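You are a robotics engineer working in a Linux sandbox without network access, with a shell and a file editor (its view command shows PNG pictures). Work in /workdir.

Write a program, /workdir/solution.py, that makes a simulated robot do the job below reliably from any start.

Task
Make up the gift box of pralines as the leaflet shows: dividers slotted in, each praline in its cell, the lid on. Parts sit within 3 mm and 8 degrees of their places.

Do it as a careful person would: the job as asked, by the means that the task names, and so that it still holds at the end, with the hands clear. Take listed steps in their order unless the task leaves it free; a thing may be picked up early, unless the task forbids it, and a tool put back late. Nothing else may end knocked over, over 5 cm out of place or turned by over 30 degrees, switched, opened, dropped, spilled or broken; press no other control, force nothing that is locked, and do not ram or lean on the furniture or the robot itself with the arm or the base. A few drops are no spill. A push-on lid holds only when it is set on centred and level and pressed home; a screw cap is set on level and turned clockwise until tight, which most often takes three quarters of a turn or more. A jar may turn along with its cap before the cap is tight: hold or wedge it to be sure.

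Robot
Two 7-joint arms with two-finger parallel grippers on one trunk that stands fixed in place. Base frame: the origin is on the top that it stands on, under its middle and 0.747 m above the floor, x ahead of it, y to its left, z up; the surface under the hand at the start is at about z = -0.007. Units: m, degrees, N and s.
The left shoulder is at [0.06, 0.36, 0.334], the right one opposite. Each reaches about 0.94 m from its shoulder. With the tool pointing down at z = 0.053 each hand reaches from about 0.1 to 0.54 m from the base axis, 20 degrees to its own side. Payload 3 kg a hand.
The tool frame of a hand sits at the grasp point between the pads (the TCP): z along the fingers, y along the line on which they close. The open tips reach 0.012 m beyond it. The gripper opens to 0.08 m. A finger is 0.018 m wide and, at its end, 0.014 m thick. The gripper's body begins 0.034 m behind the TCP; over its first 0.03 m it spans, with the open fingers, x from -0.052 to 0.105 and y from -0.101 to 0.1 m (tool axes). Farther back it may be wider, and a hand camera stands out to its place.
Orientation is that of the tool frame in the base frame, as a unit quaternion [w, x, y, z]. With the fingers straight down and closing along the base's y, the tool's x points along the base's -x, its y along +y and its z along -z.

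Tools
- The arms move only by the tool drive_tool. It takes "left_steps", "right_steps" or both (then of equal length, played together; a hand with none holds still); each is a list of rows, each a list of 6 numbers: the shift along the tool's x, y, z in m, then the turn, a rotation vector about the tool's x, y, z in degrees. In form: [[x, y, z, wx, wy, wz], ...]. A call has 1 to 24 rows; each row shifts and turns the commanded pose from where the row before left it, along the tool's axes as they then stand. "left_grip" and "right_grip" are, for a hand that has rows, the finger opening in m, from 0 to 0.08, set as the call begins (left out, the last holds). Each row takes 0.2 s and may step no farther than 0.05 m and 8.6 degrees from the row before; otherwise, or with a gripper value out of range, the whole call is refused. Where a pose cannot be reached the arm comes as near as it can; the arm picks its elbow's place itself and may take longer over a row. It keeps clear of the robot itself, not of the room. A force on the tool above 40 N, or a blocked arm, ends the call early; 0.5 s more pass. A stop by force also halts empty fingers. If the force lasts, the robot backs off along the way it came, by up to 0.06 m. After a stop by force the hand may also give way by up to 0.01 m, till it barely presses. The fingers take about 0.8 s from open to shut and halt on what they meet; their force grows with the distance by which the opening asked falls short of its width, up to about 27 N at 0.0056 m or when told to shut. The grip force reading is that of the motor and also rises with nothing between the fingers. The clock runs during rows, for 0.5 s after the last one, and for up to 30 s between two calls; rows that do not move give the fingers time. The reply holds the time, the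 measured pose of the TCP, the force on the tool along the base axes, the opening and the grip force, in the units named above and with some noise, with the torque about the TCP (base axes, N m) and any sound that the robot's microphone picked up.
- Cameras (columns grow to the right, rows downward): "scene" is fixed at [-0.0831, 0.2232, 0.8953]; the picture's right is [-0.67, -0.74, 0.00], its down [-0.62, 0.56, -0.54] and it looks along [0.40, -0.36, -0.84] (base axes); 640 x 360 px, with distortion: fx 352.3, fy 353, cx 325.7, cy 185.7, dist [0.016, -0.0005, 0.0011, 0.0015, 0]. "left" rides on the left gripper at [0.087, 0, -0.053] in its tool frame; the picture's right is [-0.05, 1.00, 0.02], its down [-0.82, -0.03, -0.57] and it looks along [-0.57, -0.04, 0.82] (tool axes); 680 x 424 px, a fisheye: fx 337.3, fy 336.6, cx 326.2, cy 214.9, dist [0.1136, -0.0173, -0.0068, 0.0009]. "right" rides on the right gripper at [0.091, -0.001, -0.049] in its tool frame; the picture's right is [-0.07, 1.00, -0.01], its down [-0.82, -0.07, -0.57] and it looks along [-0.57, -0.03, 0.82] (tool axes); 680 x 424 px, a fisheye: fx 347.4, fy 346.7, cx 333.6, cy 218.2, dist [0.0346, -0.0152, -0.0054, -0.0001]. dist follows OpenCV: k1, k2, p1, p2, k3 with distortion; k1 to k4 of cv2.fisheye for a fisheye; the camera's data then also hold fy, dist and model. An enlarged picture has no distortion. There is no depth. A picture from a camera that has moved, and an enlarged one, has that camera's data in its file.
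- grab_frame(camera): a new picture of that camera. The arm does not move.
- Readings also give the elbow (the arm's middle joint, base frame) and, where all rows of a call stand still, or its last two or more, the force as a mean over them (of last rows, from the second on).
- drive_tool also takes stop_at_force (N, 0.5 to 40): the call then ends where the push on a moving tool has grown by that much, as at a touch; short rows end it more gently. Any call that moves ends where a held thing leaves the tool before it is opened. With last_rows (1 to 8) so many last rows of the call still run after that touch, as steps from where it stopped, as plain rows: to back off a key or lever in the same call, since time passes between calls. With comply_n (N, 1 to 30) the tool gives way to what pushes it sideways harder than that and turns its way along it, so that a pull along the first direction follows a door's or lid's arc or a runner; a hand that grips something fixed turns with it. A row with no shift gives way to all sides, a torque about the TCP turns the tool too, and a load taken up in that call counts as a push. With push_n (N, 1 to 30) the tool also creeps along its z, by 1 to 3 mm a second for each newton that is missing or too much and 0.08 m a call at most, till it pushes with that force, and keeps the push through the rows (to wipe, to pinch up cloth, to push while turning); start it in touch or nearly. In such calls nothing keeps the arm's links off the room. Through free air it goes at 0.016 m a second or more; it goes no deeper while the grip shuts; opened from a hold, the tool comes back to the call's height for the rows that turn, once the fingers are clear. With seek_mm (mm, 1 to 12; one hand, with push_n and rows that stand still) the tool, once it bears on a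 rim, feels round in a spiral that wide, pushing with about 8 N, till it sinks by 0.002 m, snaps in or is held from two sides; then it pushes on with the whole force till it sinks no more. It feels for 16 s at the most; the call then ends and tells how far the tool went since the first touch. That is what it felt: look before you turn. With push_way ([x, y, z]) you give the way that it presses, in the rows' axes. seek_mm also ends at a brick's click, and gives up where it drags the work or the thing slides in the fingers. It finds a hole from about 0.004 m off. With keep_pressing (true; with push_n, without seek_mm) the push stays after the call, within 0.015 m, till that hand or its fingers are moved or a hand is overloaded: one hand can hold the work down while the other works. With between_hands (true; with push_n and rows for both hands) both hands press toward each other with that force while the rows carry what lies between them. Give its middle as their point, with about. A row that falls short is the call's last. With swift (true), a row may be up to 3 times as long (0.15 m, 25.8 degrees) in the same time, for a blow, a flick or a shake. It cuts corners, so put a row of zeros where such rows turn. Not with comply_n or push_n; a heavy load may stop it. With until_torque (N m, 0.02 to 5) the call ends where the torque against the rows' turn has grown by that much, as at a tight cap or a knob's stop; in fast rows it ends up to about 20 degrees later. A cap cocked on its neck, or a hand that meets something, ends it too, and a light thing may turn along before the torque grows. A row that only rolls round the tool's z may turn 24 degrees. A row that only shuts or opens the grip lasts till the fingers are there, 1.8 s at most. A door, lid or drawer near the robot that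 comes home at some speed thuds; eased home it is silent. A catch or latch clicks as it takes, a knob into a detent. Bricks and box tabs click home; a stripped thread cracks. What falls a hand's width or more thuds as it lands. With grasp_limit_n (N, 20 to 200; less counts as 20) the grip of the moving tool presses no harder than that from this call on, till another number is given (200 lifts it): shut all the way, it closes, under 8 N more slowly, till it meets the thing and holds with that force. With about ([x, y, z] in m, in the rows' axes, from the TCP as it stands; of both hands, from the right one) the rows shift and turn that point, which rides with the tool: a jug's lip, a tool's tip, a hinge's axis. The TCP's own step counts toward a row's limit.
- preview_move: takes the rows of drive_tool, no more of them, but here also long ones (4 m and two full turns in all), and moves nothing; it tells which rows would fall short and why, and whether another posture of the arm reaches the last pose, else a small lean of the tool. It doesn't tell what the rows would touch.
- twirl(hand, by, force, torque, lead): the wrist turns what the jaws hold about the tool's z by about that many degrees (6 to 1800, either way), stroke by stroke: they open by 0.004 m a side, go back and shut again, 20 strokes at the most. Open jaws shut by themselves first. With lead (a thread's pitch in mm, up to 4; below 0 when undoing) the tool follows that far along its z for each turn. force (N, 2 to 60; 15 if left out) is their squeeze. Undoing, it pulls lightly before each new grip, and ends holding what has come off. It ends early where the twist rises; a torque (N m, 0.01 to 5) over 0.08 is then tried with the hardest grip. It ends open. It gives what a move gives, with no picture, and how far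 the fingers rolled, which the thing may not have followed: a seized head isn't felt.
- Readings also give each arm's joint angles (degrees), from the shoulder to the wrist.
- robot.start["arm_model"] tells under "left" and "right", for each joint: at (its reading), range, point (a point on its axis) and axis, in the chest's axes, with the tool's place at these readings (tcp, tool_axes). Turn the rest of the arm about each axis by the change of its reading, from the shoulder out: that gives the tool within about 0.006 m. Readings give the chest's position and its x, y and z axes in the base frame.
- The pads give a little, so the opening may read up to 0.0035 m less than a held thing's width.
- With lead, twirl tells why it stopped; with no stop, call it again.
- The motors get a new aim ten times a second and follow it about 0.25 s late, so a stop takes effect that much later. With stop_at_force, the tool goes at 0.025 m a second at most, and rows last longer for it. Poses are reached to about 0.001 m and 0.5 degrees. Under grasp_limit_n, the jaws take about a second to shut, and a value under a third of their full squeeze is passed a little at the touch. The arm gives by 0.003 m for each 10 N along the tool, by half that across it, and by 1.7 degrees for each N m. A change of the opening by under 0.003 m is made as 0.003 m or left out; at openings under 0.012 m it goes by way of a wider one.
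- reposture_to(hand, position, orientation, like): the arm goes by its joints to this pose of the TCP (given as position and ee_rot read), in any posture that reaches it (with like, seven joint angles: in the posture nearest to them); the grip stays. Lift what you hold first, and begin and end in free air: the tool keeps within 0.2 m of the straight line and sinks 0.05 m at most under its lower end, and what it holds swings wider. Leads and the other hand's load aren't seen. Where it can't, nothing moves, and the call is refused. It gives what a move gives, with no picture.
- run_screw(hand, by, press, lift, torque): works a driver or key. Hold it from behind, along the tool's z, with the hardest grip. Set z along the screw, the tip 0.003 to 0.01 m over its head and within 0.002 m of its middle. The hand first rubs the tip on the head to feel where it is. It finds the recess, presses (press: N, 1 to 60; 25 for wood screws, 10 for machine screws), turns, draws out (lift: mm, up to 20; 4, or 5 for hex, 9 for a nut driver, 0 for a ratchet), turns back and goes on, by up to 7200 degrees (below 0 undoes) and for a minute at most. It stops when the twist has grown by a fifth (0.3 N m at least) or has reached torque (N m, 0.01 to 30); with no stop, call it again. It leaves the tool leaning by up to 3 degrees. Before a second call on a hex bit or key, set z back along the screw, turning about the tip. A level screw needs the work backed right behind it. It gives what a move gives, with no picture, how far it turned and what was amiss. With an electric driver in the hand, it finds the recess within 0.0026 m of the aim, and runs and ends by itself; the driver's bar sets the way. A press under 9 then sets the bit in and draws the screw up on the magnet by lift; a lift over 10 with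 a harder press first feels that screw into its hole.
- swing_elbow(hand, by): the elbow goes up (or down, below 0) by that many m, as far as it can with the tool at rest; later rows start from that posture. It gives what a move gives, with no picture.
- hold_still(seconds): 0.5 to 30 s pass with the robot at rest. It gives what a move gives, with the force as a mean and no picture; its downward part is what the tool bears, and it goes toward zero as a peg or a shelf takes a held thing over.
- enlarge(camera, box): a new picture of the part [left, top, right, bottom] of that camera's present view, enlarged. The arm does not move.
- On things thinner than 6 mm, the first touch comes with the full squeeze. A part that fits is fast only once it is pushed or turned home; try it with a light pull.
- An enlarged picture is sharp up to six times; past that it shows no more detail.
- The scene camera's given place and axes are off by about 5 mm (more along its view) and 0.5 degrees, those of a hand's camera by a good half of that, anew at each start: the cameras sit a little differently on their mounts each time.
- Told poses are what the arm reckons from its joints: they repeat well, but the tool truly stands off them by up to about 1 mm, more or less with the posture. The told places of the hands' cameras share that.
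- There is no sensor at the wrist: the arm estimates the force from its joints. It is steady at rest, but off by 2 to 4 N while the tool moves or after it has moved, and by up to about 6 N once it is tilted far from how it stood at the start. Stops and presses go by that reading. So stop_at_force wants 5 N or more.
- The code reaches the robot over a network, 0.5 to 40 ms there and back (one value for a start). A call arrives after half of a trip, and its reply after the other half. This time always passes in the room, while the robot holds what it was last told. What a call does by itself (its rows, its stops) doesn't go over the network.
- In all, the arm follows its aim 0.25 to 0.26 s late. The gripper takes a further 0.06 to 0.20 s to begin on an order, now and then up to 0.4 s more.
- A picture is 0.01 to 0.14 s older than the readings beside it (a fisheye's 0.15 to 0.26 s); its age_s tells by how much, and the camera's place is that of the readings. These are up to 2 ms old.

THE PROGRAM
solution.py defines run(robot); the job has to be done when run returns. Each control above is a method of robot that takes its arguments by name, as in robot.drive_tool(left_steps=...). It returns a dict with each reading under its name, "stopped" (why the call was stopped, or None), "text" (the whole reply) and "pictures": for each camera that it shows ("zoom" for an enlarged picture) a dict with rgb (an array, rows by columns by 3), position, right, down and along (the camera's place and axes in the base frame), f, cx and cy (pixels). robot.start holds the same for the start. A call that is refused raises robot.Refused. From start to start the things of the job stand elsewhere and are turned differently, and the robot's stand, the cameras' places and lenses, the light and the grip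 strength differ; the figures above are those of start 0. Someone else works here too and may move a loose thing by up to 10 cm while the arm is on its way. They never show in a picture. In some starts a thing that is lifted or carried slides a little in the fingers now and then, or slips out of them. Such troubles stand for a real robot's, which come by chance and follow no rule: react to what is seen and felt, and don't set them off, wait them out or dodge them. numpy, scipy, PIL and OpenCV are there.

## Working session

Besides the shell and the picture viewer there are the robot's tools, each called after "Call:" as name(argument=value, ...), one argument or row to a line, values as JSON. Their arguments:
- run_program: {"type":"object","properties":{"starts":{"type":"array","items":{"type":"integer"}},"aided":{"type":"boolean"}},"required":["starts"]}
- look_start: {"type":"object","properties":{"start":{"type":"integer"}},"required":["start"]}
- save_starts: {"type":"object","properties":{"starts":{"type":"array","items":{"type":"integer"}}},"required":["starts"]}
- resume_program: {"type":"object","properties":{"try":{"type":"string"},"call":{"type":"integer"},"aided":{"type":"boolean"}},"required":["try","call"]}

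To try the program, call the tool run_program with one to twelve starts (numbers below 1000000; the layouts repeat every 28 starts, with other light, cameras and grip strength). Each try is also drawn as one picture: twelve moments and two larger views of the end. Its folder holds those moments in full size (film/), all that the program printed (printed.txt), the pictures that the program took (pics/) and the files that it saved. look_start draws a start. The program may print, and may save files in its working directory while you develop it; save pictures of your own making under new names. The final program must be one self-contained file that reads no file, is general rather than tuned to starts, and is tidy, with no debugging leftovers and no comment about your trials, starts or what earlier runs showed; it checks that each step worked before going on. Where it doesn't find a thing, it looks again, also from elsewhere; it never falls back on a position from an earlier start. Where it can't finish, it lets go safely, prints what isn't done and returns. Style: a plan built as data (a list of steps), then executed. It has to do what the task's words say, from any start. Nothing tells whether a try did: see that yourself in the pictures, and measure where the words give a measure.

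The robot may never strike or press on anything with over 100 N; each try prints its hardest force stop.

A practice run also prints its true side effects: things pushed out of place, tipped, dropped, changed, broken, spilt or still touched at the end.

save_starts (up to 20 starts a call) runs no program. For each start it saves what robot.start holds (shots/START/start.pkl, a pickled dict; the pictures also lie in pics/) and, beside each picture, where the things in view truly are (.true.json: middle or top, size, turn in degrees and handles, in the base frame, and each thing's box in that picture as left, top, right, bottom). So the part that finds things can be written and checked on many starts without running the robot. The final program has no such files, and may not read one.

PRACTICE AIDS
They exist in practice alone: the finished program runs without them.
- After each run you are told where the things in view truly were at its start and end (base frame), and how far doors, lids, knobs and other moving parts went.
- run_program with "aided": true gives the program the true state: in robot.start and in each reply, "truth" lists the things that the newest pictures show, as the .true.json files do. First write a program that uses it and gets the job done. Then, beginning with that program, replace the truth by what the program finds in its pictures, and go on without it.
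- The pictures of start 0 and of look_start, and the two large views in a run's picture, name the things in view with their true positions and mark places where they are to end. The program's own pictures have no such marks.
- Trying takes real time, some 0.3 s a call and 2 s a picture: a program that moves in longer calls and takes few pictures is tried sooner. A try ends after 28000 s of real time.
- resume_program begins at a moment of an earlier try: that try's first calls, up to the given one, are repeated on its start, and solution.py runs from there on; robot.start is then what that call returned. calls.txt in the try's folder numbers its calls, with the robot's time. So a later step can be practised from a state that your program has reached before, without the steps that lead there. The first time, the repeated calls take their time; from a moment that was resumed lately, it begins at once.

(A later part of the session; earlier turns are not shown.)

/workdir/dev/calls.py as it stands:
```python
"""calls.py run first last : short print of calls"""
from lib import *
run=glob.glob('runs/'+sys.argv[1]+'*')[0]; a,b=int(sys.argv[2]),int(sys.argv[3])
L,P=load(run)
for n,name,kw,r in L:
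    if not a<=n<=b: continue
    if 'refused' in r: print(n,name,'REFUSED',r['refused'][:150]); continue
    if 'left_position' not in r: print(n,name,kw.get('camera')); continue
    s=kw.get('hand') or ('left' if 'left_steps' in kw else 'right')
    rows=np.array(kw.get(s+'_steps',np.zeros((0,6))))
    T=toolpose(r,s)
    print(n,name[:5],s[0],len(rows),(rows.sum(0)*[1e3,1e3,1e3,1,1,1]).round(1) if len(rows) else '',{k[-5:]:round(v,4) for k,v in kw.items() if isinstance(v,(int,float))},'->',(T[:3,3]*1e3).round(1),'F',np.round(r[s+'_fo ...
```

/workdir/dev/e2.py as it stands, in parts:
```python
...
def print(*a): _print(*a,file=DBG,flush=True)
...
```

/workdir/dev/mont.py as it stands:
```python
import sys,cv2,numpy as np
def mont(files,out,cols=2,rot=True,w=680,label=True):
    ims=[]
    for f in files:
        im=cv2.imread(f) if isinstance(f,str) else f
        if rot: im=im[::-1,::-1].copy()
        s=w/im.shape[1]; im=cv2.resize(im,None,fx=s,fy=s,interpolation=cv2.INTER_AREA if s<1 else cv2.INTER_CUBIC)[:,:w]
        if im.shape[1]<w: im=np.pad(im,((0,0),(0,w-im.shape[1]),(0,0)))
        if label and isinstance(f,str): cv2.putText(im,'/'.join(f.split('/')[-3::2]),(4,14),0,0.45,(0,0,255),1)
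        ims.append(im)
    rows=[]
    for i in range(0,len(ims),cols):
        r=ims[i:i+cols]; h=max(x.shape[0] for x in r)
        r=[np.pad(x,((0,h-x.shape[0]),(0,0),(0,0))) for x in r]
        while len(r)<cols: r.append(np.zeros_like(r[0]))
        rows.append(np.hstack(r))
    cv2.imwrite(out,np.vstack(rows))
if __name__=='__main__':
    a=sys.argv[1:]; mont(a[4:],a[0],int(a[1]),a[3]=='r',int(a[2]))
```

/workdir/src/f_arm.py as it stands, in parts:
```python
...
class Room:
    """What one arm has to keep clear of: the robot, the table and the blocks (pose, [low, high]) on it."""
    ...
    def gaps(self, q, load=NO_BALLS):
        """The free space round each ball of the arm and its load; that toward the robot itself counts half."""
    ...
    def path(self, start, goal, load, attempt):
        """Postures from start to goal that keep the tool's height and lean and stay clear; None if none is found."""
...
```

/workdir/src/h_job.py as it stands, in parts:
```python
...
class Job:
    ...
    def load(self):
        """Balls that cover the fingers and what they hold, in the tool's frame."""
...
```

Call:
run_program(
  starts=[27,1,2],
  aided=true,
)

```text
start 27: the program ran to its end; ended at 339 s after 227 calls; force stops 0; side effects: pb praline0 broken; pb praline2 broken; pb praline6 broken; picture: runs/015_start27/film.png
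truly, at the start (base frame, m): long praline box middle [0.298, 0.109, 0.003], turned 172.0 degrees; long gold divider middle [0.452, 0.363, 0.009], turned -90.0 degrees; short gold divider middle [0.379, 0.441, 0.009], turned -90.0 degrees; short gold divider middle [0.379, 0.402, 0.009], turned -90.0 degrees; short gold divider middle [0.379, 0.363, 0.009], turned -90.0 degrees; short gold divider middle [0.379, 0.324, 0.009], turned -90.0 degrees; short gold divider middle [0.379, 0.285, 0.009], turned -90.0 degrees; dark praline middle [0.242, -0.269, 0.012], turned -172.0 degrees; white praline middle [0.361, -0.167, 0.012], turned -74.0 degrees; cherry praline middle [0.238, -0.183, 0.012], turned 15.0 degrees; pistachio praline middle [0.355, -0.347, 0.012], turned 176.0 degrees; milk praline middle [0.242, -0.223, 0.012], turned -3.0 degrees; orange praline middle [0.323, -0.24, 0.012], turned -156.0 degrees; dark praline middle [0.305, -0.17, 0.012], turned -146.0 degrees; white praline middle [0.338, -0.297, 0.012], turned 90.0 degrees; cherry praline middle [0.229, -0.342, 0.012], turned 23.0 degrees
truly, at the end (base frame, m): long praline box middle [0.298, 0.109, 0.003], turned 172.0 degrees; long gold divider middle [0.452, 0.363, 0.009], turned -90.0 degrees; short gold divider middle [0.379, 0.441, 0.009], turned -90.0 degrees; short gold divider middle [0.379, 0.402, 0.009], turned -90.0 degrees; short gold divider middle [0.379, 0.363, 0.009], turned -90.0 degrees; short gold divider middle [0.379, 0.324, 0.009], turned -90.0 degrees; short gold divider middle [0.379, 0.285, 0.009], turned -90.0 degrees; dark praline middle [0.243, -0.27, 0.012], turned -171.0 degrees; white praline middle [0.361, -0.168, 0.012], turned -74.0 degrees; cherry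 praline middle [0.24, -0.182, 0.012], turned 15.0 degrees; pistachio praline middle [0.355, -0.347, 0.012], turned 176.0 degrees; milk praline middle [0.241, -0.223, 0.012], turned -3.0 degrees; orange praline middle [0.323, -0.239, 0.012], turned -155.0 degrees; dark praline middle [0.305, -0.169, 0.012], turned -145.0 degrees; white praline middle [0.338, -0.296, 0.012], turned 91.0 degrees; cherry praline middle [0.229, -0.342, 0.012], turned 23.0 degrees

start 1: the program ran to its end; ended at 336 s after 240 calls; force stops 0; side effects: pb praline0 broken; pb praline2 broken; pb praline4 broken; pb praline5 broken; pb praline6 broken; pb praline7 broken; picture: runs/015_start1/film.png
truly, at the start (base frame, m): long praline box middle [0.322, 0.211, 0.007], turned -14.0 degrees; long gold divider middle [0.369, 0.438, 0.013], turned -117.0 degrees; short gold divider middle [0.341, 0.537, 0.013], turned -117.0 degrees; short gold divider middle [0.323, 0.504, 0.013], turned -117.0 degrees; short gold divider middle [0.306, 0.47, 0.013], turned -117.0 degrees; short gold divider middle [0.289, 0.437, 0.013], turned -117.0 degrees; short gold divider middle [0.272, 0.403, 0.013], turned -117.0 degrees; dark praline middle [0.156, -0.102, 0.016], turned 83.0 degrees; white praline middle [0.134, -0.193, 0.016], turned 57.0 degrees; cherry praline middle [0.295, -0.208, 0.016], turned -122.0 degrees; pistachio praline middle [0.161, -0.164, 0.016], turned -88.0 degrees; milk praline middle [0.208, -0.147, 0.016], turned -120.0 degrees; orange praline middle [0.296, -0.073, 0.016], turned 118.0 degrees; dark praline middle [0.199, -0.191, 0.016], turned -96.0 degrees; white praline middle [0.241, -0.098, 0.016], turned 61.0 degrees; cherry praline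 middle [0.236, -0.039, 0.016], turned 101.0 degrees
truly, at the end (base frame, m): long praline box middle [0.322, 0.211, 0.007], turned -14.0 degrees; long gold divider middle [0.369, 0.438, 0.013], turned -117.0 degrees; short gold divider middle [0.341, 0.537, 0.013], turned -117.0 degrees; short gold divider middle [0.323, 0.504, 0.013], turned -117.0 degrees; short gold divider middle [0.306, 0.47, 0.013], turned -117.0 degrees; short gold divider middle [0.289, 0.437, 0.013], turned -117.0 degrees; short gold divider middle [0.272, 0.403, 0.013], turned -117.0 degrees; dark praline middle [0.155, -0.102, 0.016], turned 83.0 degrees; white praline middle [0.134, -0.193, 0.016], turned 57.0 degrees; cherry praline middle [0.295, -0.207, 0.016], turned -124.0 degrees; pistachio praline middle [0.161, -0.163, 0.016], turned -88.0 degrees; milk praline middle [0.206, -0.148, 0.016], turned -129.0 degrees; orange praline middle [0.296, -0.072, 0.016], turned 118.0 degrees; dark praline middle [0.199, -0.191, 0.016], turned -97.0 degrees; white praline middle [0.241, -0.098, 0.016], turned 62.0 degrees; cherry praline middle [0.236, -0.039, 0.016], turned 102.0 degrees

start 2: the program ran to its end; ended at 304 s after 209 calls; force stops 0; side effects: pb praline2 broken; pb praline4 broken; pb praline11 broken; picture: runs/015_start2/film.png
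truly, at the start (base frame, m): long praline box middle [0.284, 0.081, -0.001], turned -164.0 degrees; long gold divider middle [0.324, 0.408, 0.005], turned -135.0 degrees; short gold divider middle [0.328, 0.512, 0.005], turned -135.0 degrees; short gold divider middle [0.301, 0.485, 0.005], turned -135.0 degrees; short gold divider middle [0.274, 0.458, 0.005], turned -135.0 degrees; short gold divider middle [0.248, 0.432, 0.005], turned -135.0 degrees; short gold divider middle [0.221, 0.405, 0.005], turned -135.0 degrees; dark praline middle [0.163, -0.106, 0.007], turned 110.0 degrees; white praline middle [0.282, -0.228, 0.007], turned -154.0 degrees; cherry praline middle [0.144, -0.141, 0.007], turned -87.0 degrees; pistachio praline middle [0.286, -0.134, 0.007], turned -104.0 degrees; milk praline middle [0.228, -0.254, 0.007], turned -133.0 degrees; orange praline middle [0.228, -0.202, 0.007], turned 58.0 degrees; dark praline middle [0.224, -0.15, 0.007], turned -31.0 degrees; white praline middle [0.213, -0.081, 0.007], turned -150.0 degrees; cherry praline middle [0.169, -0.237, 0.007], turned -6.0 degrees
truly, at the end (base frame, m): long praline box middle [0.284, 0.081, -0.001], turned -164.0 degrees; long gold divider middle [0.324, 0.408, 0.005], turned -135.0 degrees; short gold divider middle [0.328, 0.512, 0.005], turned -135.0 degrees; short gold divider middle [0.301, 0.485, 0.005], turned -135.0 degrees; short gold divider middle [0.274, 0.458, 0.005], turned -135.0 degrees; short gold divider middle [0.248, 0.432, 0.005], turned -135.0 degrees; short gold divider middle [0.221, 0.405, 0.005], turned -135.0 degrees; dark praline middle [0.164, -0.106, 0.007], turned 110.0 degrees; white praline middle [0.283, -0.229, 0.007], turned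 -154.0 degrees; cherry praline middle [0.197, -0.185, 0.007], turned -91.0 degrees; pistachio praline middle [0.286, -0.133, 0.007], turned -104.0 degrees; milk praline middle [0.228, -0.254, 0.007], turned -133.0 degrees; orange praline middle [0.228, -0.202, 0.007], turned 58.0 degrees; dark praline middle [0.223, -0.149, 0.007], turned -32.0 degrees; white praline middle [0.213, -0.081, 0.007], turned -151.0 degrees; cherry praline middle [0.169, -0.238, 0.007], turned -6.0 degrees
```

```bash
cd /workdir; cat runs/015_start{27,1,2}/probe.txt | tr -d "',[]" | head -c 3000
```

```text
0 dark (13.8 0 200) 16.0/30 16.0/30 16.0/30 rose 42
0 dark (13.8 0 200) 12.9/30 11.9/30 11.9/30 rose 40
1 white (13.8 3.5 200) 23.5/6 23.5/5 23.5/6 rose 40
1 white (13.8 3.5 200) 23.5/7 23.5/6 23.5/6 rose 40
2 cherry (8 0 20) 21.8/16 21.8/16 21.8/16 rose 40
2 cherry the right hand does not reach the place
3 pistachio (8 0 200) 25.8/30 25.8/30 26.2/30 rose 0
3 pistachio (8 0 200) 25.8/31 25.8/30 26.2/30 rose 40
4 milk (13.8 2.2 200) 24.1/3 24.1/3 24.1/3 rose 0
4 milk (13.8 2.2 200) 24.1/2 24.1/3 24.1/2 rose 40
5 orange (13.8 0 20) 21.8/16 21.8/16 21.8/16 rose 40
5 orange (13.8 0 20) 22.1/16 22.1/16 22.1/16 rose 0
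scale 1.023
0 dark (13.8 2.2 200) 23.0/0 23.0/0 23.0/0 rose -0
0 dark (13.8 2.2 200) 22.3/0 22.3/0 22.3/0 rose -0
1 white the right hand does not reach the place
1 white (13.8 0 20) 17.9/17 17.0/18 17.0/17 rose 40
2 cherry (13.8 0 200) 9.5/42 9.5/42 9.5/43 rose 40
2 cherry (13.8 0 200) 9.9/42 9.9/42 9.9/42 rose 39
3 pistachio (13.8 3.5 200) 23.1/10 23.1/10 23.1/10 rose 40
3 pistachio (13.8 3.5 200) 23.1/12 23.1/12 23.1/11 rose -0
4 milk (8 0 20) 16.7/18 15.3/18 15.3/18 rose 39
4 milk (8 0 20) 18.9/17 18.9/17 18.9/17 rose -0
5 orange (8 0 200) 10.5/42 10.5/42 10.5/42 rose 40
5 orange no way was found for the right arm
scale 0.987
0 dark (13.8 3.5 200) 22.2/8 22.2/8 22.2/7 rose 39
0 dark (13.8 3.5 200) 22.6/6 22.6/6 22.6/6 rose 40
1 white (8 0 20) 22.9/16 22.9/15 22.9/15 rose 40
1 white (8 0 20) 22.6/16 22.6/16 22.6/15 rose 40
2 cherry (8 0 200) 11.8/28 10.7/28 10.7/28 rose 39
2 cherry the right hand does not reach the place
3 pistachio (13.8 2.2 200) 23.7/7 23.7/8 23.7/7 rose -1
3 pistachio (13.8 2.2 200) 23.7/8 23.7/7 23.7/8 rose 40
4 milk (13.8 0 20) 19.2/15 19.2/14 18.9/15 rose 39
4 milk (13.8 0 20) 20.0/16 20.0/16 20.0/16 rose -1
5 orange the right hand did not get to its place
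5 orange (13.8 0 200) 13.3/28 12.2/28 12.2/28 rose -0
scale 0.988
```

```bash
cd /workdir; python dev/calls.py 015_start1 30 75 | grep -v -E "repos" | sed 's/  */ /g' | cut -c1-140 | sed -n 1,32p | head -c 3000
```

```text
31 drive r 1 [0. 0. 0. 0. 0. 0.] {} -> [389.5 174.3 126.5] F [ 2. -0. 2.] o 0.0801 
32 grab_frame right
33 enlarge right
34 drive r 1 [0. 0. 0. 0. 0. 0.] {'_grip': 0.038} -> [389.5 174.3 126.4] F [ 2. -0. 2.] o 0.0377 
39 drive r 4 [-23.1 41.2 25.6 0.5 0.5 -0. ] {} -> [ 199.2 -191.5 53.8] F [-1. 0. -2.] o 0.0377 
40 grab_frame right
41 drive r 6 [-0.1 -0.2 24.4 -0.2 -0. 0.3] {'force': 10} -> [ 199.2 -190.5 29.7] F [ 1. -0. 1.] o 0.0377 
42 drive r 2 [-1.1 -0.4 0.3 -0.2 -0. -0.3] {'force': 10} -> [ 199. -192.1 29.2] F [0. 0. 0.] o 0.0377 
43 drive r 1 [0. 0. 0. 0. 0. 0.] {'mit_n': 200, '_grip': 0.0224} -> [ 199. -192. 29.2] F [0. 0. 0.] o 0.0223 
44 hold_ r 0 {'conds': 0.5} -> [ 198.9 -192.1 29.2] F [0. 0. 0.] o 0.023 
45 drive r 6 [ -0.1 0.2 -40. 0. 0. 0. ] {} -> [ 199.2 -191.9 35.7] F [-0. -0. -2.] o 0.023 stopped in row 1 (right hand): the held thing lef
46 hold_ r 0 {'conds': 0.5} -> [ 199.1 -192. 35.7] F [-0. -1. -2.] o 0.023 
47 grab_frame right
48 hold_ r 0 {'conds': 8} -> [ 199.1 -192. 35.7] F [-0. -1. -2.] o 0.023 
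49 hold_ r 0 {'conds': 0.5} -> [ 199.2 -192. 35.7] F [-0. -1. -2.] o 0.023 
50 drive r 3 [-0.2 -0.3 6. 0.2 0. 0.1] {} -> [ 199. -192.1 29.5] F [ 1. -0. 0.] o 0.023 
51 drive r 1 [0. 0. 0. 0. 0. 0.] {'_grip': 0.036} -> [ 199. -192.1 29.5] F [ 1. -0. 0.] o 0.0359 
52 drive r 4 [ 0. 0.2 -44.7 0.1 0.1 0.1] {} -> [ 199.2 -192.4 74.7] F [-0. 0. -2.] o 0.0359 
53 drive r 1 [0. 0. 0. 0. 0. 0.] {'_grip': 0.038} -> [ 199.2 -192.4 74.6] F [-0. 0. -2.] o 0.0389 
55 drive r 3 [ 1.2 23.5 24.5 0.1 0.1 -0.1] {} -> [ 154.5 -102.1 53. ] F [0. 0. 1.] o 0.0389 
56 grab_frame right
57 drive r 6 [-0.5 0.7 23.7 0. 0.2 0.2] {'force': 10} -> [ 154.7 -102.2 30.5] F [ 1. -0. 2.] o 0.0389 
58 drive r 2 [-0.5 0.5 1.2 0.1 0.1 0. ] {'force': 10} -> [ 155.2 -102.9 28.9] F [1. 1. 1.] o 0.0389 
59 drive r 1 [0. 0. 0. 0. 0. 0.] {'mit_n': 200, '_grip': 0.0224} -> [ 155.1 -103.1 29. ] F [0. 1. 1.] o 0.0206 stopped in row 1 (right hand)
60 hold_ r 0 {'conds': 0.5} -> [ 155.2 -103.1 29. ] F [0. 1. 1.] o 0.0223 
61 drive r 5 [ 0.3 0.1 -39.9 -0.1 -0.2 -0.1] {} -> [ 155.1 -103.3 68.9] F [-0. -2. -1.] o 0.0223 
62 hold_ r 0 {'conds': 0.5} -> [ 155.1 -103.3 68.8] F [-0. -2. -1.] o 0.0223 
63 grab_frame right
64 hold_ r 0 {'conds': 8} -> [ 155.1 -103.3 68.8] F [-0. -1. -1.] o 0.0223 
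65 hold_ r 0 {'conds': 0.5} -> [ 155.1 -103.3 68.8] F [-0. -1. -1.] o 0.0223 
66 drive r 9 [ 0.4 0. 39.5 -0.1 -0.2 -0.1] {} -> [ 155.4 -101.8 29.5] F [ 0. -1. 2.] o 0.0223 
67 drive r 1 [0. 0. 0. 0. 0. 0.] {'_grip': 0.036} -> [ 155.4 -101.9 29.5] F [ 0. -1. 2.] o 0.0362 
```

```bash
cd /workdir
cat > /tmp/x.py <<'EOF'
import sys; sys.path.insert(0,'dev')
from lib import *
for run in ('014_start27','015_start1','015_start2','015_start27'):
  L,P=load('runs/'+run); last=None; seen=set(); okg=[]
  for n,name,kw,r in L:
    if 'left_position' in r: last=r
    if name=='reposture_to':
        s=kw['hand']; q=np.array(kw['like']); o='left' if s=='right' else 'right'
        g=Room(s,np.array(last[o+'_joint angles']),-0.2,[]).gaps(q)*2e3
        if 'refused' in r:
            if tuple(q.round(-1)) not in seen: print(run,n,s,np.round(kw['position'],3),q.round(),'gap %.0f@%d'%(g.min(),g.argmin()+10),r['refused'][:40],'from',np.round(last[s+'_joint angles']))
            seen.add(tuple(q.round(-1)))
        else: okg.append((round(g.min()),int(g.argmin()+10)))
  print(sorted(okg)[:8])
  if run.endswith('t2'):
    prev=None
    for n,name,kw,r in L:
        c=[tuple(t['centre']) for t in r.get('truth',[]) if 'cherry' in t['name']][:1]
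        if c and c!=prev: print(n,name[:5],c,r.get('right_position'),r.get('right_opening')); prev=c
EOF
python /tmp/x.py | sed 's/  */ /g' | head -c 3500
```

```text
014_start27 300 left [0.179 0.084 0.087] [ -37. 40. 85. 162. -62. 46. -126.] gap 33@22 it found no way there; nothing moved from [ -26. 46. 79. 151. -62. 52. -124.]
014_start27 304 left [0.136 0.169 0.066] [ -29. 39. 83. 166. -57. 62. -128.] gap 16@22 it found no way there; nothing moved from [ -26. 46. 79. 151. -62. 52. -124.]
[(45, 22), (49, 22), (51, 22), (56, 22), (57, 22), (58, 22), (58, 22), (63, 22)]
015_start1 232 right [ 0.176 -0.058 0.084] [141. -81. -98. 161. -95. 79. -77.] gap 31@22 it found no way there; nothing moved from [142. -74. -98. 160. -92. 72. -72.]
[(27, 40), (37, 22), (38, 22), (39, 22), (39, 22), (40, 22), (41, 22), (41, 32)]
[(43, 32), (50, 32), (51, 23), (63, 25), (63, 30), (80, 25), (85, 32), (92, 32)]
0 start [(0.144, -0.141, 0.007)] [0.5831, -0.288, 0.279] 0.0799
114 drive [(0.144, -0.141, 0.047)] [0.1439, -0.1426, 0.0557] 0.0107
115 hold_ [(0.143, -0.141, 0.047)] [0.1438, -0.1426, 0.0557] 0.0107
119 drive [(0.144, -0.141, 0.008)] [0.1444, -0.1418, 0.0168] 0.0107
120 drive [(0.144, -0.141, 0.007)] [0.1444, -0.1418, 0.0168] 0.0359
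121 drive [(0.155, -0.149, 0.007)] [0.1428, -0.1431, 0.0604] 0.0359
122 drive [(0.197, -0.185, 0.007)] [0.1428, -0.1431, 0.0603] 0.0389
192 drive [(0.197, -0.185, 0.006)] [0.2268, -0.2038, 0.0295] 0.0389
193 drive [(0.197, -0.185, 0.007)] [0.2277, -0.2034, 0.0603] 0.0389
[(56, 25), (67, 25), (68, 23), (68, 23), (69, 23), (69, 23), (69, 23), (69, 23)]
```

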